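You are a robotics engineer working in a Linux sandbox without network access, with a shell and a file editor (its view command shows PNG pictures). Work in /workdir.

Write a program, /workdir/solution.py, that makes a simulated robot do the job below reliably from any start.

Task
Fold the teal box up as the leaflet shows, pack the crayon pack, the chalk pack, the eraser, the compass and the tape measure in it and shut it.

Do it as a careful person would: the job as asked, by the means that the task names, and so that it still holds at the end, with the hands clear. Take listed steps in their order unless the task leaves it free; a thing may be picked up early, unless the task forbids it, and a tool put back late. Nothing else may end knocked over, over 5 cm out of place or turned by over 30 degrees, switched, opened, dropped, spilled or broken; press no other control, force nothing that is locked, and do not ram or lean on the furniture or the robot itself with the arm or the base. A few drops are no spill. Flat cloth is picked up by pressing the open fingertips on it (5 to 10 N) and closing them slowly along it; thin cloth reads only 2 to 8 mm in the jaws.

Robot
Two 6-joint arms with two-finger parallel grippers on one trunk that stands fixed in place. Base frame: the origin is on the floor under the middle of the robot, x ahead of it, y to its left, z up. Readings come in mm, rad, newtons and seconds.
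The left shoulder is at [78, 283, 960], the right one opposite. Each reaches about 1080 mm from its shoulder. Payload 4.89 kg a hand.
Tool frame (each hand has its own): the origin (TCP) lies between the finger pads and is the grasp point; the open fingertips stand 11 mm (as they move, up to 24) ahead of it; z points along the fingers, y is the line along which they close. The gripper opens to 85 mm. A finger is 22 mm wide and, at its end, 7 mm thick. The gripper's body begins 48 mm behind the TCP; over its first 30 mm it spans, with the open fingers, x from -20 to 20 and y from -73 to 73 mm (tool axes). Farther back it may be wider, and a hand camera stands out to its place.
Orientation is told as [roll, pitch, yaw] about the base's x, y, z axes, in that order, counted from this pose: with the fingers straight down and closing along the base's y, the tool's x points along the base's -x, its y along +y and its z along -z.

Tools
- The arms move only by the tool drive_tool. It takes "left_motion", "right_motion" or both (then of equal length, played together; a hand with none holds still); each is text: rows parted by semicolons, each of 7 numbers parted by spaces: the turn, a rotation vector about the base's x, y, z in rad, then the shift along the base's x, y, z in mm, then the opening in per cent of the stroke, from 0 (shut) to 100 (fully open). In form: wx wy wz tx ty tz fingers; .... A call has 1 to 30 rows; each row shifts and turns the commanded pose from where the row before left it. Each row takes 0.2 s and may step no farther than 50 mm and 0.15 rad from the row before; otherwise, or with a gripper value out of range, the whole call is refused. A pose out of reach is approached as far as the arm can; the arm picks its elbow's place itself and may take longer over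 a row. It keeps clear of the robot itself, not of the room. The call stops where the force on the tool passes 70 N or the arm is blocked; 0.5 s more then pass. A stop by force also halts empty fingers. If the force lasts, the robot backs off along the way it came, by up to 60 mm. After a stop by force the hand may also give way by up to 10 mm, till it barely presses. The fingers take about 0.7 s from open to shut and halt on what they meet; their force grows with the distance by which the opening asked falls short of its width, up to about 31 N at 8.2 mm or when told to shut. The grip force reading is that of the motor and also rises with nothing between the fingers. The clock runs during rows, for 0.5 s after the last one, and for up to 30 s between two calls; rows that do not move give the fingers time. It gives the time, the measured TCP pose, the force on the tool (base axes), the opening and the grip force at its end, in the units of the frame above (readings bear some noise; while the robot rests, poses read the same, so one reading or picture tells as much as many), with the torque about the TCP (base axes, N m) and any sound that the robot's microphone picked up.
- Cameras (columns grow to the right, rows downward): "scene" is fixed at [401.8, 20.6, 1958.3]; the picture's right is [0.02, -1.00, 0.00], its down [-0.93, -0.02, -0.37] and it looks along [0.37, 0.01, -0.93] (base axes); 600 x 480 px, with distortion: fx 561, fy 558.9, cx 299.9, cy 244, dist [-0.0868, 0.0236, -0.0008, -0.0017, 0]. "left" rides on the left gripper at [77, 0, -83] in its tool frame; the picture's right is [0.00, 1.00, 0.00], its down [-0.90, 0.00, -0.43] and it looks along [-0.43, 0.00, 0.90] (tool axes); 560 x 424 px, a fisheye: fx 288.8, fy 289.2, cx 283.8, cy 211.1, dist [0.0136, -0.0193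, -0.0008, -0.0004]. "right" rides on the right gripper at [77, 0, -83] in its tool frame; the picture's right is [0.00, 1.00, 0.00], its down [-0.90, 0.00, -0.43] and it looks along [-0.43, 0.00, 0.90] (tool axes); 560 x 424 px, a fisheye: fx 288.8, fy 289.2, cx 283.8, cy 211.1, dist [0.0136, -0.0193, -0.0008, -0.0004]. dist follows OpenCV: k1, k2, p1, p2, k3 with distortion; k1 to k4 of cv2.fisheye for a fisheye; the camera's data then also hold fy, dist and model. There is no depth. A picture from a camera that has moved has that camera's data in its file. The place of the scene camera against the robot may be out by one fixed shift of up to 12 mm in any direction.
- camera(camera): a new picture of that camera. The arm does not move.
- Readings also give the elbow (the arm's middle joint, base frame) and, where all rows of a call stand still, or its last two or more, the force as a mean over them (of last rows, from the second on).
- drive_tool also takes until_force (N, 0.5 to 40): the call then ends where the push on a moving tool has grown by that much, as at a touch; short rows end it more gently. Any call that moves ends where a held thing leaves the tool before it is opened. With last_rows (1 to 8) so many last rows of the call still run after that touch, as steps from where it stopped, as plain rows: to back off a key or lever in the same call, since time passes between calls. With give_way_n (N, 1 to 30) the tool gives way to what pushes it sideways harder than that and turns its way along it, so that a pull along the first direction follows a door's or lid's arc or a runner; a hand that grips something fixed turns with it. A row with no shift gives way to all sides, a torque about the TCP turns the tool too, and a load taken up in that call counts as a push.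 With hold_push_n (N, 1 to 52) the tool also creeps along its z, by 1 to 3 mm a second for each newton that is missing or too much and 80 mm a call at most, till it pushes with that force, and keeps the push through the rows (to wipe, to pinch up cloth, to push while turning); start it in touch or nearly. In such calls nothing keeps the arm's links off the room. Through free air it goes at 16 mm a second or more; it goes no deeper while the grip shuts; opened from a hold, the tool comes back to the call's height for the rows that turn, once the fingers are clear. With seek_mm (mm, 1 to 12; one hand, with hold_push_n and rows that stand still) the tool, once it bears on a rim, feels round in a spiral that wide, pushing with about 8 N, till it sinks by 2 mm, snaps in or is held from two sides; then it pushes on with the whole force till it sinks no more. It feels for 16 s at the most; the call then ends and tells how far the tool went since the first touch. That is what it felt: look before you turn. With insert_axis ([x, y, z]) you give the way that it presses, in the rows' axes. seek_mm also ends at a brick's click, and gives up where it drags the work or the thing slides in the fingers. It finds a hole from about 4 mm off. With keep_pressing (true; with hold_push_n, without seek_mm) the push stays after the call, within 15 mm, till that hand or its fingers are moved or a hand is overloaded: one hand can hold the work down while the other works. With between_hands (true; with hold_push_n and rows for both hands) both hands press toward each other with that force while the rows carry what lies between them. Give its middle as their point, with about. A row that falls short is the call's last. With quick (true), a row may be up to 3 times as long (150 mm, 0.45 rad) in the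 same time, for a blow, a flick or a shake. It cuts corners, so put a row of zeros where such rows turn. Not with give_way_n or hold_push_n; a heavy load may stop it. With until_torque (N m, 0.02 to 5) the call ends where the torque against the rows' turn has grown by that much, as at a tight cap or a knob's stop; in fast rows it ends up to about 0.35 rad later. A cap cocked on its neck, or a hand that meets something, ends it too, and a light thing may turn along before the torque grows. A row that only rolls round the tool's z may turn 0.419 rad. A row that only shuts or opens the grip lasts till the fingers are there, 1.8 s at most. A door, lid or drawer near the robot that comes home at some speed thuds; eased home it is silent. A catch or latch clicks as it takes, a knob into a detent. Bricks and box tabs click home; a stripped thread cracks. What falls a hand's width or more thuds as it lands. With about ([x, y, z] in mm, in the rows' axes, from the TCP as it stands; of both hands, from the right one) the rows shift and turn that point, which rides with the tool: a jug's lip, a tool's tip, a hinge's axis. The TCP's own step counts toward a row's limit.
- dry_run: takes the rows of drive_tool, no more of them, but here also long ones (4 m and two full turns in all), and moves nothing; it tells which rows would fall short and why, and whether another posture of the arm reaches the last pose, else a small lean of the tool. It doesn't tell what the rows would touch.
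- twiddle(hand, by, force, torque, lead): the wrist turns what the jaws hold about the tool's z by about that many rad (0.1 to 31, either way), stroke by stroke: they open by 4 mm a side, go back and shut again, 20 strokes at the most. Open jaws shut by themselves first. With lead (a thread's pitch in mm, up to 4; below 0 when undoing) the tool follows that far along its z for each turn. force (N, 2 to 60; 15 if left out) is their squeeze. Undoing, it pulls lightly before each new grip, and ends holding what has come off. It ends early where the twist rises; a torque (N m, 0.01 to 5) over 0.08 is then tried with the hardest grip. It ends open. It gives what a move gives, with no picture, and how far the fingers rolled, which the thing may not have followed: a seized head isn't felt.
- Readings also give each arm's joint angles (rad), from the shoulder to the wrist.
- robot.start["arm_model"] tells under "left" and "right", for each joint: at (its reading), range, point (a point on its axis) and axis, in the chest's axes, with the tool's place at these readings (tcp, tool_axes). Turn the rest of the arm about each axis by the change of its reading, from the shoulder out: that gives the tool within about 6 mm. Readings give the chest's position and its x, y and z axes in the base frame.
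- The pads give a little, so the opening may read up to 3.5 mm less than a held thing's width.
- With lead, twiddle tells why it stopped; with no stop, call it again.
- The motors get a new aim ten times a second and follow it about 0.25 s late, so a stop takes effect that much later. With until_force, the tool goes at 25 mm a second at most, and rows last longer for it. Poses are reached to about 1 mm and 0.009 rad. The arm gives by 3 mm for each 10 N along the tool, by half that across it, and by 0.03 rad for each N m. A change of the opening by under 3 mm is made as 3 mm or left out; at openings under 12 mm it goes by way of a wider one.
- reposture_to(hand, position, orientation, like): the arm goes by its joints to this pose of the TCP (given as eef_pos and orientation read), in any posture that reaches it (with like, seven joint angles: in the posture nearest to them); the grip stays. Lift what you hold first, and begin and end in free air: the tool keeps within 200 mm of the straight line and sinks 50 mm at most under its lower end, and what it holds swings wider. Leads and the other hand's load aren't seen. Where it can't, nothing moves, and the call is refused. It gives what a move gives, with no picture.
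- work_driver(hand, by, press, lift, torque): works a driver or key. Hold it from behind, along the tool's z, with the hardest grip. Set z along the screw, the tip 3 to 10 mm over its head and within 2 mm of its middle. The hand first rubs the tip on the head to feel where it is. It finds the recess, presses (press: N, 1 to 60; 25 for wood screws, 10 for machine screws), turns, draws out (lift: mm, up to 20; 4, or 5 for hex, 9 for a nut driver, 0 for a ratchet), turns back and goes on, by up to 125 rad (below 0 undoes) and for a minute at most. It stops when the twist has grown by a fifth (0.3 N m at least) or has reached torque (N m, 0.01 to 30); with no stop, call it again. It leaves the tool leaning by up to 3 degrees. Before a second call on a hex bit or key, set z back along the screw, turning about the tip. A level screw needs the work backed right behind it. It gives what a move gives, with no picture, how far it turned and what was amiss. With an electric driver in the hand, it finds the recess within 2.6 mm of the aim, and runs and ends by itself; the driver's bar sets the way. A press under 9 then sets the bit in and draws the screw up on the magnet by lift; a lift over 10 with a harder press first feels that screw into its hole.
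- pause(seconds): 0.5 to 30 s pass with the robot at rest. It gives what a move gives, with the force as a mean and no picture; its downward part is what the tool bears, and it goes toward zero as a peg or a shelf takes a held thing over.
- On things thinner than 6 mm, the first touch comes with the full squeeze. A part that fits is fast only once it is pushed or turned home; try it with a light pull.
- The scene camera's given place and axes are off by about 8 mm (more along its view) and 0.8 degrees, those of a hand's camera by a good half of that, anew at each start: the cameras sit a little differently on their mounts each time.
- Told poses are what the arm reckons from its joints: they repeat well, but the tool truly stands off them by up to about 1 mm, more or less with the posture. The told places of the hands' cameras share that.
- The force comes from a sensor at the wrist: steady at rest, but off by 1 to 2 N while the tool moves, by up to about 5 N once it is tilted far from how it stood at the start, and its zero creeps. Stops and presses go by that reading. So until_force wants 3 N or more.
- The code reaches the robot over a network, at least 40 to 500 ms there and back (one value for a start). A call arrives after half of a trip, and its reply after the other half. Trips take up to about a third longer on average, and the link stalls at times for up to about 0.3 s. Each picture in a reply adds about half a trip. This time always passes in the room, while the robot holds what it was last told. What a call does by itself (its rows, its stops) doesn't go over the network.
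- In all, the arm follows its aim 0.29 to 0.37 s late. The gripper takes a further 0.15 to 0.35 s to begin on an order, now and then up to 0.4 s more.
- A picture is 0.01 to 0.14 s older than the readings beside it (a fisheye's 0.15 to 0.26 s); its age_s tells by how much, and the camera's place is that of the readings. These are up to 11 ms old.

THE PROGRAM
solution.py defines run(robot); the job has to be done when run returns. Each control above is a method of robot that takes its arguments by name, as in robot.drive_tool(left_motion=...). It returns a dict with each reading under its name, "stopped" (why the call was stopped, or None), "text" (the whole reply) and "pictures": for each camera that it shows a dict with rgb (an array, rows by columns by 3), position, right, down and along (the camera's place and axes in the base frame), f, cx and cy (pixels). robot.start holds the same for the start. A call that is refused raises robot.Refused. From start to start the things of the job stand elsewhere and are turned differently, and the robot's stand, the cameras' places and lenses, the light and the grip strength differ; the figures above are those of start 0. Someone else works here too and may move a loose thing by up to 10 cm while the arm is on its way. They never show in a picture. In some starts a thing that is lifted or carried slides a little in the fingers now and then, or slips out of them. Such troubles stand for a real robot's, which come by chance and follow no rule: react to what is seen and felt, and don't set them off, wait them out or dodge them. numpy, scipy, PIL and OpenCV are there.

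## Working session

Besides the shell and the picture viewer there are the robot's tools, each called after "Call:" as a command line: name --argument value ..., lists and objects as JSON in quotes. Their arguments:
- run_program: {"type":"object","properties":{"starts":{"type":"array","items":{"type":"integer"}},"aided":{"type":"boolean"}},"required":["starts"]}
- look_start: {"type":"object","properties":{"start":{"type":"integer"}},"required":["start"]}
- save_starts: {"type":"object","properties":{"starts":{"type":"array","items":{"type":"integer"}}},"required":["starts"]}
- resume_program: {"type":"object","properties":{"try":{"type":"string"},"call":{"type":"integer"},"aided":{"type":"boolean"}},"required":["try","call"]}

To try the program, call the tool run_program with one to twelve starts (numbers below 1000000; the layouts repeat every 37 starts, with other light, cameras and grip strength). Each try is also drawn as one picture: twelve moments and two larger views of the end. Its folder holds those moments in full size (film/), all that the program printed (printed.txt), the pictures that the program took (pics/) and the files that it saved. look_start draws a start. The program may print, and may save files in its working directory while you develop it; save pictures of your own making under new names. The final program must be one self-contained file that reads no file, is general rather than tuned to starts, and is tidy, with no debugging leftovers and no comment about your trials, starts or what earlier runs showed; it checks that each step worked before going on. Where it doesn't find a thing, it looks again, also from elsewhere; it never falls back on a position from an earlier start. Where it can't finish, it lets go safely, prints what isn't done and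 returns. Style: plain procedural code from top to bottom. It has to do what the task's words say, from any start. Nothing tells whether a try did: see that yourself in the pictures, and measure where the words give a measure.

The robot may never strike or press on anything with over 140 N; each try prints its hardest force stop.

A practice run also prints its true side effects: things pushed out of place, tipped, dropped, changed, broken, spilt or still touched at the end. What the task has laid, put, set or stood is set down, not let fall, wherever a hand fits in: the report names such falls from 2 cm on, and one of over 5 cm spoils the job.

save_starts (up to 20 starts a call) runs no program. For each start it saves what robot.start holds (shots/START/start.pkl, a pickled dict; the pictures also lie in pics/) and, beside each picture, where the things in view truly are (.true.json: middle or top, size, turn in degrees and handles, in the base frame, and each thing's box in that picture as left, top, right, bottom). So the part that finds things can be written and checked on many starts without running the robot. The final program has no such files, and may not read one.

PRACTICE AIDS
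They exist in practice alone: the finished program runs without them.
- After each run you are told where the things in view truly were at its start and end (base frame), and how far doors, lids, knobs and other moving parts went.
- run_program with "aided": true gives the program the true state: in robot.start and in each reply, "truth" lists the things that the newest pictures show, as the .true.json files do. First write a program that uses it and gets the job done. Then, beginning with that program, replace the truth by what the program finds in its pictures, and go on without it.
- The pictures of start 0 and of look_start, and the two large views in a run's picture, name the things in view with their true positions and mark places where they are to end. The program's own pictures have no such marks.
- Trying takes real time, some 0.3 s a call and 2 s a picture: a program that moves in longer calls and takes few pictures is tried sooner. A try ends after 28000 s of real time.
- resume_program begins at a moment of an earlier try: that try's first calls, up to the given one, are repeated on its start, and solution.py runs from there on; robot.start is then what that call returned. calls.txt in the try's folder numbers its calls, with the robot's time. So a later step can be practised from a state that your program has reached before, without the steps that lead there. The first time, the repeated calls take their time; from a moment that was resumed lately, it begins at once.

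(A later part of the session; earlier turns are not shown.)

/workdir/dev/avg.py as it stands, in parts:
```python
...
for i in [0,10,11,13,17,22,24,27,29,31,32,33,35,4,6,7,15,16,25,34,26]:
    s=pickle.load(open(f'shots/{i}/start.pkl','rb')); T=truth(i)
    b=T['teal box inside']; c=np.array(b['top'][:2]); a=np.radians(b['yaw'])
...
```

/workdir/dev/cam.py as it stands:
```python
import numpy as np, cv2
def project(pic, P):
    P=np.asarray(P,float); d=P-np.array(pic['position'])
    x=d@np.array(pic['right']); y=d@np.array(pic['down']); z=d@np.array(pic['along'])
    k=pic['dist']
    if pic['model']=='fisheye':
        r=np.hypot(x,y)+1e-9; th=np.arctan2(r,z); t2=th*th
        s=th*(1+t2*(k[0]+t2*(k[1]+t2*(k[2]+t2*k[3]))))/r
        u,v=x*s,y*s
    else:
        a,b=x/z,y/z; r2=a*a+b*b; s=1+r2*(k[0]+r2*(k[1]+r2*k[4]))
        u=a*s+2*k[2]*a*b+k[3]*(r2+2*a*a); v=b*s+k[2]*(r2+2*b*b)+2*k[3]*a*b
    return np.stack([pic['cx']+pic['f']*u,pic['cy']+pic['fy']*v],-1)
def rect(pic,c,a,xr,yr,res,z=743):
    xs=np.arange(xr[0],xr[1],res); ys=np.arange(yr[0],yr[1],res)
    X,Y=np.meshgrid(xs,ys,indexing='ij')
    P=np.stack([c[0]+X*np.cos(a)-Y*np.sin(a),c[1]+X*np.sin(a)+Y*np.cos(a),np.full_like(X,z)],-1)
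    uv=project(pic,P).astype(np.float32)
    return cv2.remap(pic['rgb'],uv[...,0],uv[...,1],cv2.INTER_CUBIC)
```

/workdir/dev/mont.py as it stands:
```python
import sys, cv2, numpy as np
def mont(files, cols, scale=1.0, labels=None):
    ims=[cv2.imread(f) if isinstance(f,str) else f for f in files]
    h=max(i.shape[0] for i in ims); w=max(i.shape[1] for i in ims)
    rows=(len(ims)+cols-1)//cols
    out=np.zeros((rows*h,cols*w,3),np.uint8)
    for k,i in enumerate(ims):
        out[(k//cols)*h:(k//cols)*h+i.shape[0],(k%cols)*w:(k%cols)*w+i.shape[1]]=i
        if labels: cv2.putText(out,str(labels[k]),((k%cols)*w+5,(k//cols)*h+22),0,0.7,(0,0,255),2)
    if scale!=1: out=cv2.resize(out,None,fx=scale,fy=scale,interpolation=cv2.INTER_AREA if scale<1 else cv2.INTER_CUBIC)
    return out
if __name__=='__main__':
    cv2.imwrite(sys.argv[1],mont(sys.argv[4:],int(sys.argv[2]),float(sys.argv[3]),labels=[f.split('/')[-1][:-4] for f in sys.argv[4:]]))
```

View /workdir/runs/003_start3/film.png

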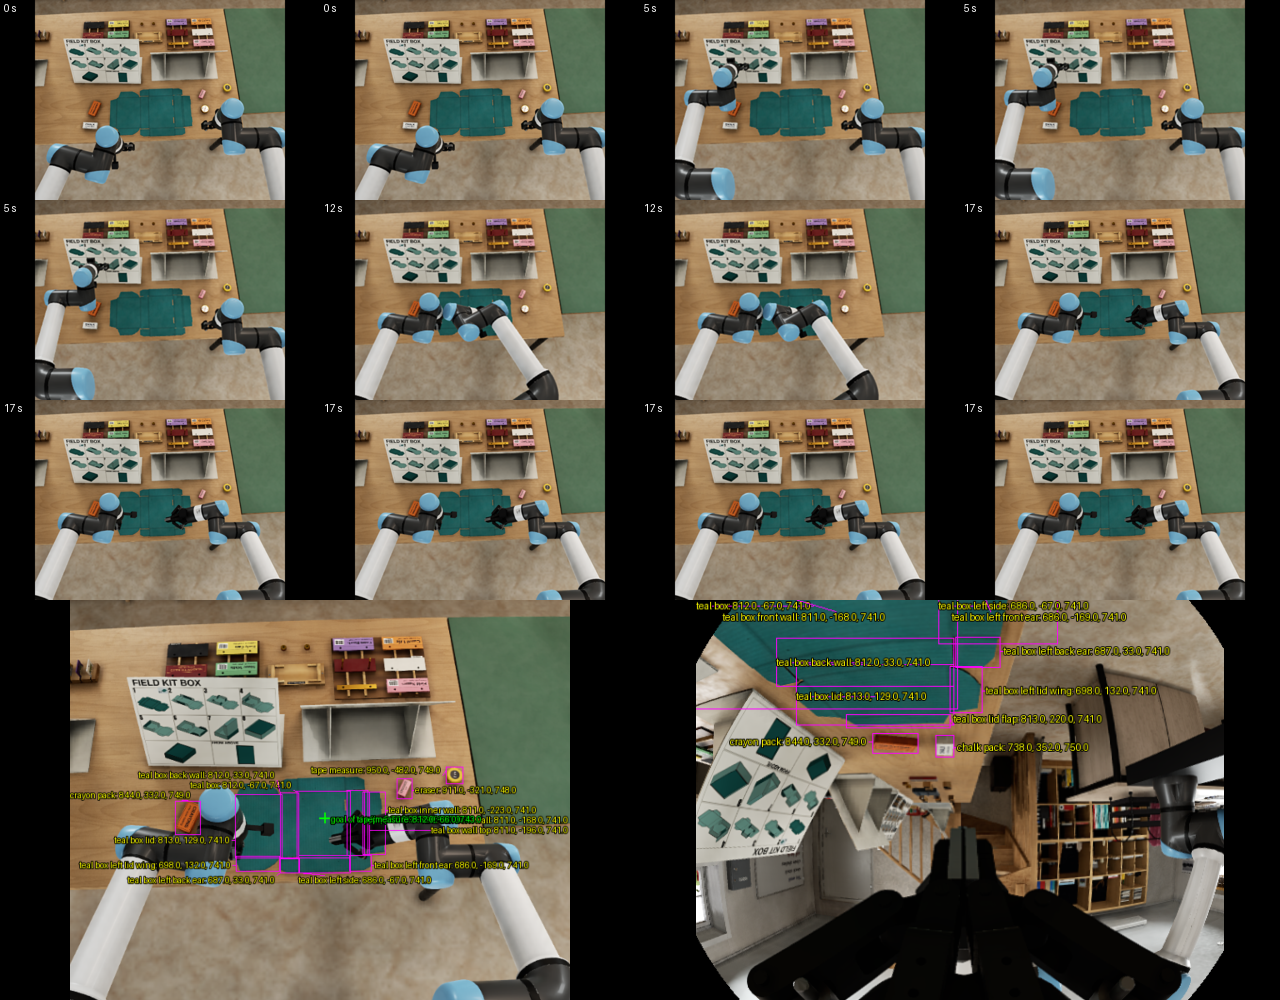

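```bash
cd /workdir; python3 -c "
import sys; sys.path.insert(0,'dev')
from mont import *
a=cv2.imread('runs/003_start3/pics/004_left.png')[::-1,::-1]
cv2.imwrite('v/a.png',cv2.resize(a,None,fx=3,fy=3,interpolation=cv2.INTER_CUBIC))
"; grep -n "out of reach" runs/003_start3/printed.txt | cut -c1-900
```

```text
66:real 4.403039216995239 ['stopped', 'text', 'clock', 'left_eef_pos', 'left_orientation', 'left_ft_force', 'left_wrist_torque', 'left_opening', 'left_gripper_force', 'left_joint angles', 'left_elbow', 'right_eef_pos', 'right_orientation', 'right_ft_force', 'right_wrist_torque', 'right_opening', 'right_gripper_force', 'right_joint angles', 'right_elbow', 'right hand out of reach, approached as far as the arm can', "right joints allow a turn about the tool's z of", 'chest position', 'chest axes', 'truth', 'pictures'] []
84:right hand out of reach, approached as far as the arm can: row 7 (row 7: the arm would meet the other arm; short by 16.0 mm and 0.07 rad)
```

View /workdir/v/a.png

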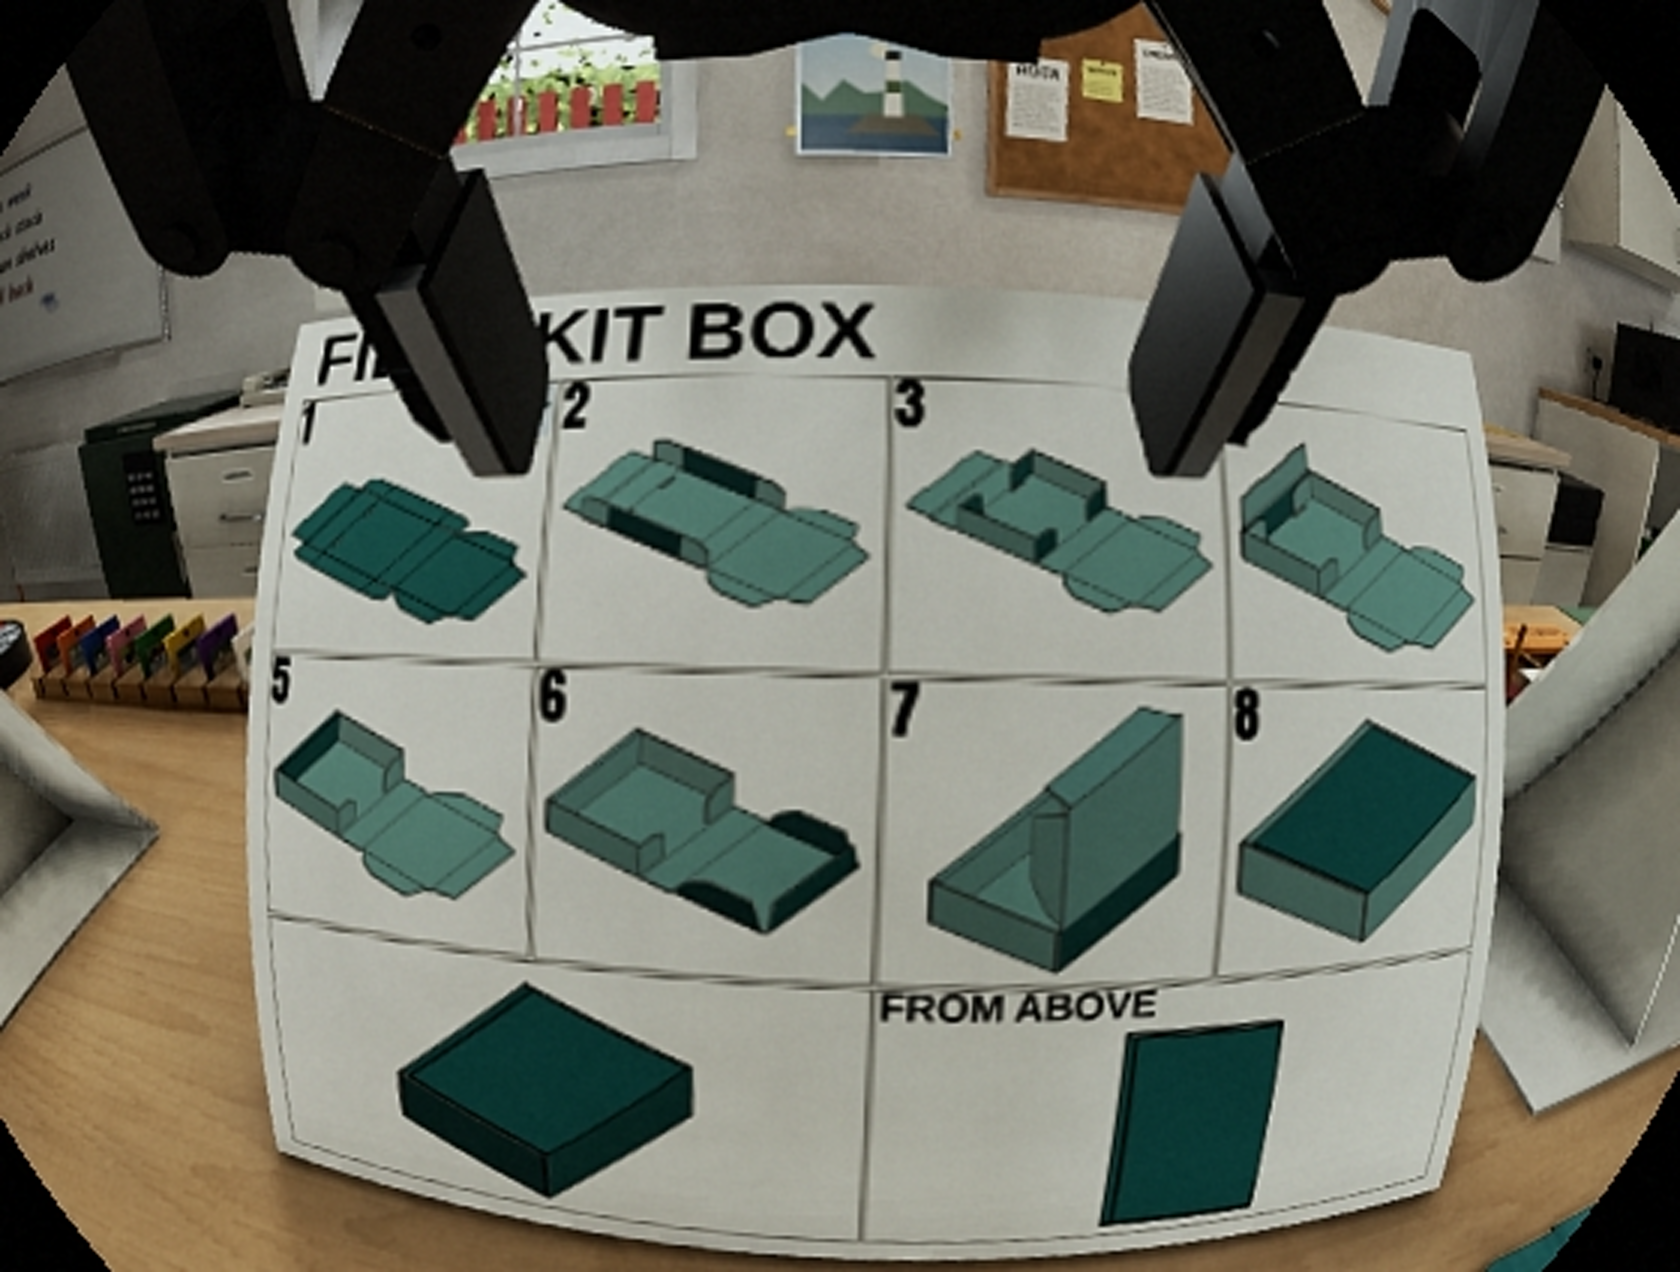

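```bash
cd /workdir; cat > dev/lib.py <<'E'
import numpy as np, cv2, time
from scipy.spatial.transform import Rotation as Rot
np.set_printoptions(precision=1,suppress=True,linewidth=200)
R0=np.diag([-1.,1,-1]); D=np.pi/180
H=('left','right')
class G: pass
g=G()
def init(robot):
    g.robot=robot; g.r=robot.start; g.cmd={h:pose(h) for h in H}
    g.grip={h:(0 if g.r[h+'_opening']<6 and g.r[h+'_gripper_force']>10 else min(100,g.r[h+'_opening']/.85)) for h in H}
    g.T={}; upd(robot.start)
def upd(r):
    t=r.get('truth')
    if t:
        if isinstance(t,dict): t=t['things']
        g.now={x['name']:x for x in t}
        for x in t: g.T[x['name']]=x
def pose(h):
    r=g.r; return np.array(r[h+'_eef_pos']), Rot.from_euler('xyz',r[h+'_orientation']).as_matrix()@R0
def force(h): return np.array(g.r[h+'_ft_force'])
def angles():
    return ' '.join(f"{n[9:].replace('left','L').replace('right','R').replace(' ','')}={t['now']:.0f}" for n,t in sorted(g.now.items()) if 'now' in t and abs(t['now'])>0.5)
def boxtxt():
    b=g.now.get('teal box'); return f"box {b['centre']} {b['yaw']} t{b['tilt']}" if b else ''
def cam(c):
    r=g.robot.camera(camera=c); upd(r); return r['pictures'][c]
def tiplen(gp):
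    o=gp*.85
    return float(np.interp(o,[0,20,40,60,85],[24,23.5,21.5,18,11]))
def steps(h,way,mm,rad):
    p,R=g.cmd[h]; gp=g.grip[h]; out=[]
    for w in way:
        p1,R1=w[0],w[1]; gp=w[2] if len(w)>2 and w[2] is not None else gp
        out.append((np.asarray(p1,float)-p,Rot.from_matrix(R1@R.T).as_rotvec(),gp)); p,R=np.asarray(p1,float),R1
    return out
def move(ways,mm=45,rad=.14,tag='',**kw):
    S={h:steps(h,w,mm,rad) for h,w in ways.items()}
    n=len(next(iter(S.values()))); rows={h:[] for h in S}
    for i in range(n):
        k=int(max(max(np.linalg.norm(S[h][i][0])/mm,np.linalg.norm(S[h][i][1])/rad) for h in S)-1e-6)+1
        for h in S:
            d,w,gp=S[h][i]; rows[h]+=[np.r_[w/k,d/k,gp]]*k
    N=len(next(iter(rows.values()))); ok=True
    for a in range(0,N,30):
        r=g.robot.drive_tool(**{h+'_motion':';'.join(' '.join(f'{x:.5f}' for x in row) for row in rows[h][a:a+30]) for h in rows},**kw)
        g.r=r; upd(r)
        short=[l for l in r['text'].split('\n') if not l.startswith(('left_','right_','chest','clock','left joints','right joints'))]
        for h in rows:
            for row in rows[h][a:a+30]:
                p,R=g.cmd[h]; g.cmd[h]=(p+row[3:6],Rot.from_rotvec(row[:3]).as_matrix()@R); g.grip[h]=row[6]
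        if r['stopped'] or any('out of reach' in s for s in short):
            for h in rows: g.cmd[h]=pose(h)
            ok=False; break
    if 'hold_push_n' in kw or 'give_way_n' in kw:
        for h in rows: g.cmd[h]=pose(h)
    if tag is not None:
        print(f"[{g.r['clock']:.0f}] {tag}",*[f"{h[0]}: p{tobox(pose(h)[0])} e{pose(h)[0]-g.cmd[h][0]} F{g.B[:3,:3].T@force(h)} o{g.r[h+'_opening']}" for h in ways],angles(),boxtxt(),g.r['stopped'] or '',short or '')
    return ok
def setbox(c,yaw):
    g.B=np.eye(4); g.B[:3,:3]=Rot.from_euler('z',yaw).as_matrix(); g.B[:3,3]=[c[0],c[1],740]
def box_from_truth():
    T=g.T; b=T['teal box inside']; c=np.array(b['top'][:2]); a=b['yaw']*D
    ref={'teal box lid flap':(0,266),'teal box lid':(0,123),'teal box inner wall':(0,-133),'teal box left lid wing':(-97,194.7),'teal box right lid wing':(97,194.7),'teal box left back ear':(-126.2,71.6),'teal box right back ear':(126.2,71.6),'teal box left front ear':(-126.2,-75),'teal box right front ear':(126.2,-75),'teal box back wall':(0,75),'teal box front wall':(0,-78.2),'teal box wall top':(0,-126.2),'teal box left side':(-101.3,-1.7),'teal box right side':(101.3,-1.7)}
    A=[(0,0),(0,-1.6)];Bq=[c,T['teal box']['centre'][:2]]
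    for n,v in ref.items():
        if n in T and abs(T[n]['pivot'][2]-741.2)<1: A.append(v);Bq.append(T[n]['pivot'][:2])
    A=np.array(A,float);Bq=np.array(Bq,float); a0=A-A.mean(0); b0=Bq-Bq.mean(0)
    if len(A)>3: a=np.arctan2((a0[:,0]*b0[:,1]-a0[:,1]*b0[:,0]).sum(),(a0*b0).sum())
    R=np.array([[np.cos(a),-np.sin(a)],[np.sin(a),np.cos(a)]]); c=Bq.mean(0)-R@A.mean(0)
    setbox(c,a); print('box',c,a/D,len(A))
def tobox(p): return g.B[:3,:3].T@(np.asarray(p)-g.B[:3,3])
def W(p): return g.B[:3,:3]@np.asarray(p,float)+g.B[:3,3]
def ori(yaw=0,lean=(0,0)):
    """box frame; yaw deg about own axis; lean: wrist leans toward (du,dv), length = degrees"""
    return g.B[:3,:3]@Rot.from_rotvec(np.array([-lean[1],lean[0],0])*D).as_matrix()@Rot.from_euler('z',yaw*D).as_matrix()@R0
def tip(p,R,gp=0,off=(0,0)):
    """pose that puts the tool point (off x, off y, tip) at box point p"""
    return (W(p)-R@np.array([off[0],off[1],tiplen(gp)]),R,gp)
def rel(h,d,gp=None):
    p,R=g.cmd[h]; return (p+g.B[:3,:3]@np.asarray(d,float),R,gp)
E
cat > solution.py <<'E'
import sys; sys.path.insert(0,'/workdir/dev')
from lib import *
def run(robot):
    init(robot); box_from_truth()
    RL=ori(90,(0,35)); RR=ori(0,(0,-15))
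    move({'left':[tip((0,10,120),RL,50),tip((0,10,18),RL,50)],'right':[tip((160,-30,150),RR),tip((160,-30,15),RR)]},tag='app')
    move({'left':[rel('left',(0,0,-15))]},until_force=15,tag='hold')
    move({'left':[rel('left',(0,0,0))]},tag='zero')
    move({'left':[rel('left',(0,0,-2))]},tag='more')
    move({'right':[rel('right',(0,0,-20))]},mm=2,until_force=4,tag='table')
    move({'right':[rel('right',(0,0,0))]},tag='zero')
    move({'right':[rel('right',(0,0,1))]},tag='up')
    cam('scene');cam('right')
    move({'right':[rel('right',(0,0,1))]},tag='up')
    move({'right':[rel('right',(0,0,-1))]},tag='down')
E
```

```text
(no output)
```

Call:
run_program --starts '[3]' --aided true

```text
start 3: the program ran to its end; ended at 15 s after 11 calls; force stops 0; side effects: none; picture: runs/004_start3/film.png
truly, at the start (base frame, mm): teal box middle [812.0, -67.0, 741.0], turned 0.0 degrees; crayon pack middle [844.0, 332.0, 749.0], turned 158.0 degrees; teal box inside top [812.0, -66.0, 743.0], turned 0.0 degrees; chalk pack middle [738.0, 352.0, 750.0], turned -94.0 degrees; eraser middle [911.0, -321.0, 748.0], turned -29.0 degrees; compass middle [814.0, -328.0, 748.0], turned 69.0 degrees; tape measure middle [950.0, -482.0, 749.0], turned -7.0 degrees; teal box left lid wing middle [698.0, 132.0, 741.0], turned to 0.0 degrees (shut 90.0, open 0.0); teal box left back ear middle [687.0, 33.0, 741.0], turned to 0.0 degrees (shut 90.0, open 0.0); teal box left front ear middle [686.0, -169.0, 741.0], turned to -0.0 degrees (shut 90.0, open 0.0); teal box inner wall middle [811.0, -223.0, 741.0], turned to -0.0 degrees (shut 90.0, open 0.0); teal box wall top middle [811.0, -196.0, 741.0], turned to -0.0 degrees (shut 90.0, open 0.0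); teal box left side middle [686.0, -67.0, 741.0], turned to 0.0 degrees (shut 90.0, open 0.0); teal box front wall middle [811.0, -168.0, 741.0], turned to -0.0 degrees (shut 90.0, open 0.0); teal box lid middle [813.0, 129.0, 741.0], turned to 0.0 degrees (shut 90.0, open 0.0); teal box lid flap middle [813.0, 220.0, 741.0], turned to 0.0 degrees (shut 90.0, open 0.0)
truly, at the end (base frame, mm): teal box middle [812.0, -67.0, 741.0], turned 0.0 degrees; crayon pack middle [844.0, 332.0, 749.0], turned 158.0 degrees; teal box inside top [812.0, -66.0, 743.0], turned 0.0 degrees; chalk pack middle [738.0, 352.0, 750.0], turned -94.0 degrees; eraser middle [911.0, -321.0, 748.0], turned -29.0 degrees; compass middle [814.0, -328.0, 748.0], turned 69.0 degrees; tape measure middle [950.0, -482.0, 749.0], turned -7.0 degrees; teal box back wall middle [812.0, 33.0, 741.0], turned to -0.0 degrees (shut 90.0, open 0.0); teal box left side middle [686.0, -67.0, 741.0], turned to 0.0 degrees (shut 90.0, open 0.0); teal box right front ear middle [937.0, -171.0, 741.0], turned to -0.0 degrees (shut 90.0, open 0.0); teal box right side middle [937.0, -68.0, 741.0], turned to 0.0 degrees (shut 90.0, open 0.0); teal box left back ear middle [687.0, 33.0, 741.0], turned to 0.0 degrees (shut 90.0, open 0.0); teal box front wall middle [811.0, -168.0, 741.0], turned to -0.0 degrees (shut 90.0, open 0.0); teal box lid middle [813.0, 129.0, 741.0], turned to 0.0 degrees (shut 90.0, open 0.0); teal box right back ear middle [938.0, 32.0, 741.0], turned to 0.0 degrees (shut 90.0, open 0.0); teal box wall top middle [811.0, -196.0, 741.0], turned to -0.0 degrees (shut 90.0, open 0.0)
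truly, parts that move: teal box left lid wing turns from 90 (shut) to 0 (open) degrees: 0 at the start, 0 to 0 on the way, 0 at the end; teal box left back ear turns from 90 (shut) to 0 (open) degrees: 0 at the start, 0 to 0 on the way, 0 at the end; teal box left front ear turns from 90 (shut) to 0 (open) degrees: -0 at the start, -0 to -0 on the way, -0 at the end; teal box inner wall turns from 90 (shut) to 0 (open) degrees: -0 at the start, -0 to -0 on the way, -0 at the end; teal box wall top turns from 90 (shut) to 0 (open) degrees: -0 at the start, -0 to -0 on the way, -0 at the end; teal box left side turns from 90 (shut) to 0 (open) degrees: 0 at the start, 0 to 0 on the way, 0 at the end; teal box front wall turns from 90 (shut) to 0 (open) degrees: -0 at the start, -0 to -0 on the way, -0 at the end; teal box lid turns from 90 (shut) to 0 (open) degrees: 0 at the start, 0 to 0 on the way, 0 at the end
box [811.7 -65.9] -0.3010133200056649 11
[3] app l: p[-22.4  37.  150.1] e[0. 0. 0.] F[0.3 0.3 0.9] o42.5 r: p[119.6 -59.7 188.3] e[0. 0. 0.] F[ 0.3 -0.2  0.3] o0.0  box [812.0, -67.0, 741.0] 0.0 t0  ['right hand out of reach, approached as far as the arm can: row 11 (row 11: joint 3 at its end (1 is at the shoulder); short by 13.0 mm and 0.0 rad)']
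[5] hold l: p[-22.1  36.9 135.4] e[ 0.3 -0.1  0.3] F[0.7 0.4 1.4] o42.5  box [812.0, -67.0, 741.0] 0.0 t0  
[6] zero l: p[-22.1  37.  135.1] e[0.3 0.  0. ] F[0.3 0.8 1.3] o42.5  box [812.0, -67.0, 741.0] 0.0 t0  
[7] more l: p[-22.3  37.  133.1] e[0.1 0.  0. ] F[0.7 0.8 1.6] o42.5  box [812.0, -67.0, 741.0] 0.0 t0  
[10] table r: p[119.5 -60.3 168.3] e[-0.1 -0.6  0. ] F[ 0.5  0.6 -0.1] o0.0  box [812.0, -67.0, 741.0] 0.0 t0  
[11] zero r: p[119.5 -60.3 168.3] e[-0.1 -0.6  0. ] F[ 0.3  0.8 -0.2] o0.0  box [812.0, -67.0, 741.0] 0.0 t0  
[12] up r: p[119.7 -60.2 169.2] e[ 0.1 -0.5 -0.1] F[-0.   0.6 -0.1] o0.0  box [812.0, -67.0, 741.0] 0.0 t0  
[14] up r: p[119.6 -60.2 170. ] e[ 0.  -0.5 -0.3] F[ 0.2  0.5 -0.6] o0.0  box [812.0, -67.0, 741.0] 0.0 t0  
[15] down r: p[119.6 -60.2 169.1] e[ 0.  -0.5 -0.2] F[-0.1  0.5 -0.4] o0.0  box [812.0, -67.0, 741.0] 0.0 t0
```

```bash
cd /workdir; cat > dev/top.py <<'E'
import sys; sys.path.insert(0,'dev')
from cam import *; from geo import truth; import pickle; from mont import mont
ims=[];L=[0,1,3,6,13,14,17,33,36]
for i in L:
    s=pickle.load(open(f'shots/{i}/start.pkl','rb'))
    im=rect(s['pictures']['scene'],(0,0),0,(450.,1300),(-700.,700),2.2,740)[::-1,::-1,::-1].copy()
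    for x in range(500,1300,100):
        r=int((1300-x)/2.2); cv2.line(im,(0,r),(im.shape[1],r),(255,0,0),1); cv2.putText(im,str(x),(0,r),0,.4,(255,255,255),1)
    for y in range(-600,700,200):
        c=int((700-y)/2.2); cv2.line(im,(c,0),(c,im.shape[0]),(255,0,0),1); cv2.putText(im,str(y),(c,im.shape[0]-3),0,.4,(255,255,255),1)
    ims.append(im)
cv2.imwrite('v/a.png',mont(ims,3,1,L))
E
python3 dev/top.py
```

```text
(no output)
```

View /workdir/v/a.png

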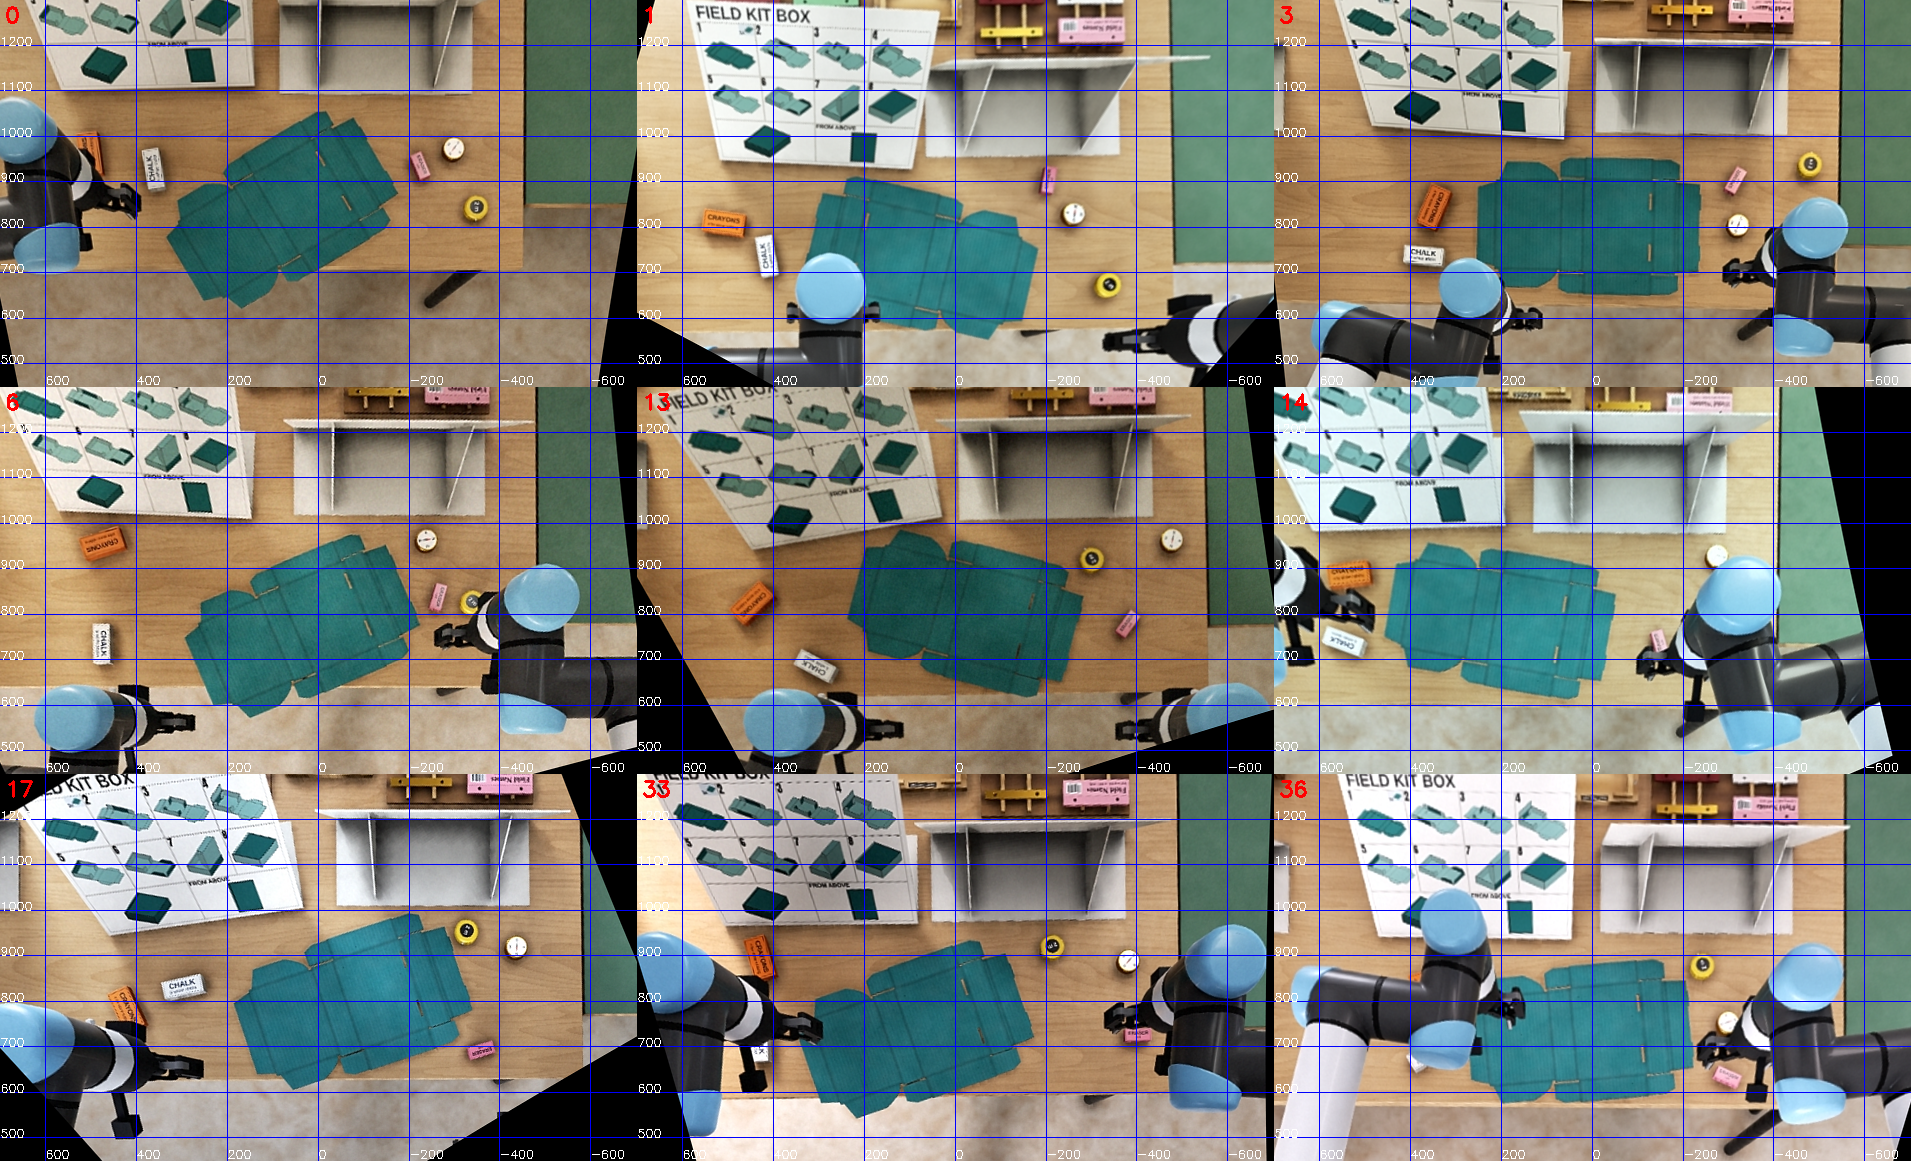

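```bash
cd /workdir; cat > solution.py <<'E'
import sys; sys.path.insert(0,'/workdir/dev')
from lib import *
def run(robot):
    init(robot); box_from_truth()
    RL=ori(90,(0,35)); RR=ori(90,(0,0))
    move({'left':[tip((10,10,120),RL,50),tip((10,10,18),RL,50)],'right':[tip((-165,-30,150),RR),tip((-165,-30,10),RR)]},tag='app')
    move({'left':[rel('left',(0,0,-15))]},until_force=15,tag='hold')
    move({'left':[rel('left',(0,0,0))]},tag='zero')
    move({'left':[rel('left',(0,0,-2))]},tag='more')
    move({'right':[rel('right',(0,0,-15))]},mm=1,until_force=4,tag='table')
    move({'right':[rel('right',(0,0,0))]},tag='zero')
    move({'right':[rel('right',(0,0,1))]},tag='up')
    move({'right':[rel('right',(0,0,1))]},tag='up')
    cam('scene');cam('right')
    move({'right':[rel('right',(15,0,0))]},mm=1,until_force=4,tag='edge')
    move({'right':[rel('right',(0,0,0))]},tag='zero')
    p0=g.cmd['right'][0].copy()
    for a in (5,10,20,30,45,60,75):
        move({'right':[(p0+g.B[:3,:3]@[49*(1-np.cos(a*D)),0,49*np.sin(a*D)*(1 if a<=45 else .85)],RR)]},tag=f'arc{a}')
        if a in(20,45,75): cam('scene')
    move({'right':[rel('right',(-50,0,0))]},tag='back')
    cam('scene'); move({'right':[rel('right',(0,0,0))]},tag='zero')
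E
```

```text
(no output)
```

Call:
run_program --starts '[3]' --aided true

```text
start 3: the program ran to its end; ended at 32 s after 25 calls; force stops 0; side effects: kit box is still touched; picture: runs/005_start3/film.png
truly, at the start (base frame, mm): teal box middle [812.0, -67.0, 741.0], turned 0.0 degrees; crayon pack middle [844.0, 332.0, 749.0], turned 158.0 degrees; teal box inside top [812.0, -66.0, 743.0], turned 0.0 degrees; chalk pack middle [738.0, 352.0, 750.0], turned -94.0 degrees; eraser middle [911.0, -321.0, 748.0], turned -29.0 degrees; compass middle [814.0, -328.0, 748.0], turned 69.0 degrees; tape measure middle [950.0, -482.0, 749.0], turned -7.0 degrees; teal box left lid wing middle [698.0, 132.0, 741.0], turned to 0.0 degrees (shut 90.0, open 0.0); teal box left back ear middle [687.0, 33.0, 741.0], turned to 0.0 degrees (shut 90.0, open 0.0); teal box left front ear middle [686.0, -169.0, 741.0], turned to -0.0 degrees (shut 90.0, open 0.0); teal box inner wall middle [811.0, -223.0, 741.0], turned to -0.0 degrees (shut 90.0, open 0.0); teal box wall top middle [811.0, -196.0, 741.0], turned to -0.0 degrees (shut 90.0, open 0.0); teal box left side middle [686.0, -67.0, 741.0], turned to 0.0 degrees (shut 90.0, open 0.0); teal box front wall middle [811.0, -168.0, 741.0], turned to -0.0 degrees (shut 90.0, open 0.0); teal box lid middle [813.0, 129.0, 741.0], turned to 0.0 degrees (shut 90.0, open 0.0); teal box lid flap middle [813.0, 220.0, 741.0], turned to 0.0 degrees (shut 90.0, open 0.0)
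truly, at the end (base frame, mm): teal box middle [812.0, -68.0, 741.0], turned 0.0 degrees; crayon pack middle [844.0, 332.0, 749.0], turned 158.0 degrees; teal box inside top [812.0, -66.0, 743.0], turned 0.0 degrees; chalk pack middle [738.0, 352.0, 750.0], turned -94.0 degrees; eraser middle [911.0, -321.0, 748.0], turned -29.0 degrees; compass middle [814.0, -328.0, 748.0], turned 69.0 degrees; tape measure middle [950.0, -482.0, 749.0], turned -7.0 degrees; teal box back wall middle [812.0, 33.0, 741.0], turned to 0.0 degrees (shut 90.0, open 0.0); teal box left side middle [686.0, -67.0, 741.0], turned to -0.0 degrees (shut 90.0, open 0.0); teal box left front ear middle [686.0, -169.0, 742.0], turned to 0.0 degrees (shut 90.0, open 0.0); teal box right side middle [938.0, -68.0, 742.0], turned to 0.0 degrees (shut 90.0, open 0.0); teal box front wall middle [811.0, -168.0, 741.0], turned to -0.0 degrees (shut 90.0, open 0.0); teal box right back ear middle [938.0, 32.0, 742.0], turned to 0.0 degrees (shut 90.0, open 0.0); teal box left back ear middle [687.0, 33.0, 742.0], turned to 0.0 degrees (shut 90.0, open 0.0); teal box wall top middle [811.0, -196.0, 741.0], turned to -0.0 degrees (shut 90.0, open 0.0); teal box lid middle [813.0, 129.0, 741.0], turned to -0.0 degrees (shut 90.0, open 0.0)
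truly, parts that move: teal box left lid wing turns from 90 (shut) to 0 (open) degrees: 0 at the start, 0 to 0 on the way, 0 at the end; teal box left back ear turns from 90 (shut) to 0 (open) degrees: 0 at the start, 0 to 0 on the way, 0 at the end; teal box left front ear turns from 90 (shut) to 0 (open) degrees: -0 at the start, -0 to -0 on the way, 0 at the end; teal box inner wall turns from 90 (shut) to 0 (open) degrees: -0 at the start, -0 to -0 on the way, -0 at the end; teal box wall top turns from 90 (shut) to 0 (open) degrees: -0 at the start, -0 to -0 on the way, -0 at the end; teal box left side turns from 90 (shut) to 0 (open) degrees: 0 at the start, 0 to 0 on the way, -0 at the end; teal box front wall turns from 90 (shut) to 0 (open) degrees: -0 at the start, -0 to -0 on the way, -0 at the end; teal box lid turns from 90 (shut) to 0 (open) degrees: 0 at the start, 0 to 0 on the way, -0 at the end
4.5] o43.1  box [812.0, -68.0, 741.0] 0.0 t0  
[8] more l: p[10.4 22.1 27.6] e[ 0.4 -0.   9.3] F[-1.1  1.1 16.8] o43.1  box [812.0, -68.0, 741.0] 0.0 t0  
[11] table r: p[-164.6  -30.2   24.6] e[0. 0. 0.] F[ 0.  -0.1  0.7] o0.0  box [812.0, -68.0, 741.0] 0.0 t0 stopped in row 14 (right hand): the force on the tool changed by as much as was asked; the commanded pose now lies on the row's line, as far along as the tool got ["stopped in row 14 (right hand): the force on the tool changed by as much as was asked; the commanded pose now lies on the row's line, as far along as the tool got"]
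[12] zero r: p[-164.5  -30.2   24.6] e[0.1 0.  0. ] F[-0.3  0.1  0. ] o0.0  box [812.0, -68.0, 741.0] 0.0 t0  
[14] up r: p[-164.5  -30.1   25.9] e[0.1 0.1 0.3] F[-0.3  0.1  0.2] o0.0  box [812.0, -68.0, 741.0] 0.0 t0  
[15] up r: p[-164.5  -30.1   25.8] e[ 0.1  0.1 -0.8] F[ 0.1  0.2 -0.1] o0.0  box [812.0, -68.0, 741.0] 0.0 t0  
[19] edge r: p[-152.1  -29.8   27.3] e[0. 0. 0.] F[0.4 0.1 1.1] o0.0  box [812.0, -67.0, 741.0] 0.0 t0 stopped in row 15 (right hand): the force on the tool changed by as much as was asked; the commanded pose now lies on the row's line, as far along as the tool got ["stopped in row 15 (right hand): the force on the tool changed by as much as was asked; the commanded pose now lies on the row's line, as far along as the tool got"]
[20] zero r: p[-152.2  -29.8   27.1] e[-0.1  0.  -0.2] F[-0.   0.6  2.5] o0.0  box [812.0, -67.0, 741.0] 0.0 t0  
[21] arc5 r: p[-152.1  -29.9   30.1] e[-0.2 -0.1 -1.5] F[ 0.1  0.3 -0.2] o0.0  box [812.0, -67.0, 741.0] 0.0 t0  
[22] arc10 r: p[-151.   -30.    34.6] e[ 0.4 -0.2 -1.2] F[-0.1 -0.4 -0.2] o0.0  box [812.0, -67.0, 741.0] 0.0 t0  
[24] arc20 r: p[-149.5  -30.2   43.1] e[-0.4 -0.4 -1. ] F[-0.   0.3  0.1] o0.0  box [812.0, -67.0, 741.0] 0.0 t0  
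[25] arc30 r: p[-146.4  -30.1   50.5] e[-0.9 -0.3 -1.3] F[-0.3  0.1 -0.6] o0.0  box [812.0, -67.0, 741.0] 0.0 t0  
[26] arc45 r: p[-138.1  -30.2   60.6] e[-0.4 -0.4 -1.3] F[-0.5 -0.  -0.2] o0.0  box [812.0, -67.0, 741.0] 0.0 t0  
[28] arc60 r: p[-128.2  -30.4   62.1] e[-0.6 -0.6 -1.3] F[-0.   0.2  0. ] o0.0  box [812.0, -67.0, 741.0] 0.0 t0  
[29] arc75 r: p[-116.   -29.8   66.6] e[-0.2 -0.  -0.9] F[-0.2  0.5 -0.1] o0.0  box [812.0, -67.0, 741.0] 0.0 t0  
[31] back r: p[-165.8  -30.5   66. ] e[-0.  -0.7 -1.5] F[ 0.3  0.1 -0.1] o0.0  box [812.0, -68.0, 741.0] 0.0 t0  
[32] zero r: p[-165.7  -30.3   65.9] e[ 0.1 -0.5 -1.6] F[0.7 0.1 0.1] o0.0  box [812.0, -68.0, 741.0] 0.0 t0
```

```bash
cd /workdir; cut -c1-200 runs/005_start3/printed.txt | head -6; cat runs/005_start3/calls.txt | head -14 | tr '\n' ';'
```

```text
box [811.7 -65.9] -0.3010133200056649 11
[4] app l: p[ 9.9 21.9 35.2] e[-0.1 -0.2 -0.1] F[0.2 0.4 0.7] o42.5 r: p[-164.8  -29.8   34.8] e[0.2 0.2 0.8] F[-0.6 -0.  -0.2] o0.0  box [812.0, -67.0, 741.0] 0.0 t0  
[6] hold l: p[10.5 22.1 27.6] e[ 0.5 -0.   7.3] F[-2.9  1.3 14.5] o43.1  box [812.0, -68.0, 741.0] 0.0 t0  
[7] zero l: p[10.5 22.1 27.6] e[ 0.5 -0.   7.3] F[-2.7  1.5 14.5] o43.1  box [812.0, -68.0, 741.0] 0.0 t0  
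[8] more l: p[10.4 22.1 27.6] e[ 0.4 -0.   9.3] F[-1.1  1.1 16.8] o43.1  box [812.0, -68.0, 741.0] 0.0 t0  
[11] table r: p[-164.6  -30.2   24.6] e[0. 0. 0.] F[ 0.  -0.1  0.7] o0.0  box [812.0, -68.0, 741.0] 0.0 t0 stopped in row 14 (right hand): the force on the tool changed by as much as was asked; the co
1 4.0 s drive_tool;2 5.5 s drive_tool;3 6.6 s drive_tool;4 7.7 s drive_tool;5 11.3 s drive_tool;6 12.4 s drive_tool;7 13.6 s drive_tool;8 14.7 s drive_tool;9 14.9 s camera;10 15.3 s camera;11 19.2 s drive_tool;12 20.3 s drive_tool;13 21.4 s drive_tool;14 22.5 s drive_tool;
```

```bash
cd /workdir; python3 - <<'E'
s=open('dev/lib.py').read()
s=s.replace("def init(robot):","import builtins\ndef print(*a):\n    with open('log.txt','a') as f: builtins.print(*a,file=f)\ndef init(robot):")
s=s.replace("g.r['stopped'] or '',short or '')","*[x[:110].replace('the force on the tool changed by as much as was asked; the commanded pose now lies on the row','UF')[:90] for x in short])")
s=s.replace("return float(np.interp(o,[0,20,40,60,85],[24,23.5,21.5,18,11]))","return float(np.interp(o,[0,20,40,60,85],[24.5,24,22,18.5,11]))")
open('dev/lib.py','w').write(s)
E
cat > solution.py <<'E'
import sys; sys.path.insert(0,'/workdir/dev')
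from lib import *
def run(robot):
    init(robot); setbox((811.7,-65.9),-.3*D)
    RR=g.cmd['right'][1]
    move({'right':[rel('right',(0,0,-1))]},tag='down')
    move({'right':[rel('right',(5,0,0))]},mm=3,tag='in')
    for i in range(3): move({'right':[rel('right',(2,0,0))]},mm=3,tag='in')
    p0=g.cmd['right'][0].copy()
    for a in (5,10,20,30,45,60,75):
        move({'right':[(p0+g.B[:3,:3]@[49*(1-np.cos(a*D)),0,49*np.sin(a*D)*(1 if a<=45 else .85)],RR)]},mm=4,tag=f'arc{a}')
        if a in(20,45,75): cam('scene')
    move({'right':[rel('right',(-50,0,0))]},tag='back')
    cam('scene'); move({'right':[rel('right',(0,0,0))]},tag='zero')
E
```

```text
(no output)
```

Call:
resume_program --try "005_start3" --call 5 --aided true

```text
start 3: the program ran to its end; ended at 32 s after 18 calls; force stops 0; side effects: kit box is still touched; picture: runs/006_start3/film.png
truly, at the start (base frame, mm): teal box middle [812.0, -67.0, 741.0], turned 0.0 degrees; crayon pack middle [844.0, 332.0, 749.0], turned 158.0 degrees; teal box inside top [812.0, -66.0, 743.0], turned 0.0 degrees; chalk pack middle [738.0, 352.0, 750.0], turned -94.0 degrees; eraser middle [911.0, -321.0, 748.0], turned -29.0 degrees; compass middle [814.0, -328.0, 748.0], turned 69.0 degrees; tape measure middle [950.0, -482.0, 749.0], turned -7.0 degrees; teal box left lid wing middle [698.0, 132.0, 741.0], turned to 0.0 degrees (shut 90.0, open 0.0); teal box left back ear middle [687.0, 33.0, 741.0], turned to 0.0 degrees (shut 90.0, open 0.0); teal box left front ear middle [686.0, -169.0, 741.0], turned to -0.0 degrees (shut 90.0, open 0.0); teal box inner wall middle [811.0, -223.0, 741.0], turned to -0.0 degrees (shut 90.0, open 0.0); teal box wall top middle [811.0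, -196.0, 741.0], turned to -0.0 degrees (shut 90.0, open 0.0); teal box left side middle [686.0, -67.0, 741.0], turned to 0.0 degrees (shut 90.0, open 0.0); teal box front wall middle [811.0, -168.0, 741.0], turned to -0.0 degrees (shut 90.0, open 0.0); teal box lid middle [813.0, 129.0, 741.0], turned to 0.0 degrees (shut 90.0, open 0.0); teal box lid flap middle [813.0, 220.0, 741.0], turned to 0.0 degrees (shut 90.0, open 0.0)
truly, at the end (base frame, mm): teal box middle [813.0, -67.0, 741.0], turned 0.0 degrees; crayon pack middle [844.0, 332.0, 749.0], turned 158.0 degrees; teal box inside top [813.0, -66.0, 743.0], turned 0.0 degrees; chalk pack middle [738.0, 352.0, 750.0], turned -94.0 degrees; eraser middle [911.0, -321.0, 748.0], turned -29.0 degrees; compass middle [814.0, -328.0, 748.0], turned 69.0 degrees; tape measure middle [950.0, -482.0, 749.0], turned -7.0 degrees; teal box left side middle [687.0, -67.0, 742.0], turned to 1.0 degrees (shut 90.0, open 0.0); teal box back wall middle [813.0, 33.0, 741.0], turned to 0.0 degrees (shut 90.0, open 0.0); teal box left front ear middle [687.0, -170.0, 742.0], turned to 0.0 degrees (shut 90.0, open 0.0); teal box right side middle [938.0, -68.0, 742.0], turned to 0.0 degrees (shut 90.0, open 0.0); teal box front wall middle [812.0, -168.0, 741.0], turned to -0.0 degrees (shut 90.0, open 0.0); teal box right back ear middle [938.0, 33.0, 742.0], turned to 0.0 degrees (shut 90.0, open 0.0); teal box left back ear middle [687.0, 33.0, 742.0], turned to 0.0 degrees (shut 90.0, open 0.0); teal box wall top middle [812.0, -196.0, 742.0], turned to -0.0 degrees (shut 90.0, open 0.0); teal box lid middle [813.0, 129.0, 741.0], turned to -0.0 degrees (shut 90.0, open 0.0)
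truly, parts that move: teal box left lid wing turns from 90 (shut) to 0 (open) degrees: 0 at the start, 0 to 0 on the way, 0 at the end; teal box left back ear turns from 90 (shut) to 0 (open) degrees: 0 at the start, 0 to 0 on the way, 0 at the end; teal box left front ear turns from 90 (shut) to 0 (open) degrees: -0 at the start, -0 to -0 on the way, 0 at the end; teal box inner wall turns from 90 (shut) to 0 (open) degrees: -0 at the start, -0 to -0 on the way, -0 at the end; teal box wall top turns from 90 (shut) to 0 (open) degrees: -0 at the start, -0 to -0 on the way, -0 at the end; teal box left side turns from 90 (shut) to 0 (open) degrees: 0 at the start, 0 to 1.1 on the way, 1 at the end; teal box front wall turns from 90 (shut) to 0 (open) degrees: -0 at the start, -0 to -0 on the way, -0 at the end; teal box lid turns from 90 (shut) to 0 (open) degrees: 0 at the start, 0 to 0 on the way, -0 at the end
```

```bash
cd /workdir; cat $(ls -d runs/* | tail -1)/log.txt
```

```text
[12] down r: p[-164.5  -30.2   24.4] e[0.1 0.  1. ] F[-0.1  0.1  2.8] o0.0  box [812.0, -68.0, 741.0] 0.0 t0
[14] in r: p[-160.   -30.    24.5] e[-0.4  0.1  1.1] F[-2.7  0.6  3.5] o0.0  box [812.0, -68.0, 741.0] 0.0 t0
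[15] in r: p[-158.2  -30.    24.5] e[-0.6  0.1  1.1] F[-2.4  0.2  3.4] o0.0  box [812.0, -68.0, 741.0] 0.0 t0
[16] in r: p[-155.9  -30.3   24.5] e[-0.3 -0.2  1.1] F[-1.6  0.4  3.3] o0.0  box [812.0, -68.0, 741.0] 0.0 t0
[17] in r: p[-154.6  -30.    24.6] e[-1.   0.2  1.2] F[-2.9  0.4  3.4] o0.0  box [812.0, -67.0, 741.0] 0.0 t0
[18] arc5 r: p[-153.2  -30.3   27.6] e[ 0.2 -0.1 -0.1] F[ 0.1  0.3 -0.2] o0.0 Lside=1 box [813.0, -67.0, 741.0] 0.0 t0
[20] arc10 r: p[-152.5  -30.2   31.7] e[ 0.4 -0.  -0.2] F[-0.   0.3 -0.2] o0.0 Lside=1 box [813.0, -67.0, 741.0] 0.0 t0
[21] arc20 r: p[-150.7  -30.4   39.7] e[-0.1 -0.2 -0.5] F[ 0.1  0.5 -0.1] o0.0 Lside=1 box [813.0, -67.0, 741.0] 0.0 t0
[23] arc30 r: p[-146.7  -30.4   47.9] e[ 0.3 -0.2  0. ] F[-0.   0.1 -0.1] o0.0 Lside=1 box [813.0, -67.0, 741.0] 0.0 t0
[25] arc45 r: p[-139.5  -29.9   58.4] e[-0.3  0.2  0.4] F[0.2 0.3 0.1] o0.0 Lside=1 box [813.0, -67.0, 741.0] 0.0 t0
[27] arc60 r: p[-129.3  -30.1   59. ] e[-0.2  0.1 -0.5] F[-0.   0.2  0. ] o0.0 Lside=1 box [813.0, -67.0, 741.0] 0.0 t0
[28] arc75 r: p[-117.1  -29.8   63.3] e[ 0.2  0.3 -0.3] F[0.4 0.2 0.2] o0.0 Lside=1 box [813.0, -67.0, 741.0] 0.0 t0
[30] back r: p[-167.   -29.9   63.6] e[ 0.3  0.3 -0. ] F[0.7 0.1 0.1] o0.0 Lside=1 box [813.0, -67.0, 741.0] 0.0 t0
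[32] zero r: p[-167.   -29.9   63.4] e[ 0.3  0.3 -0.2] F[ 0.7  0.3 -0.2] o0.0 Lside=1 box [813.0, -67.0, 741.0] 0.0 t0
```

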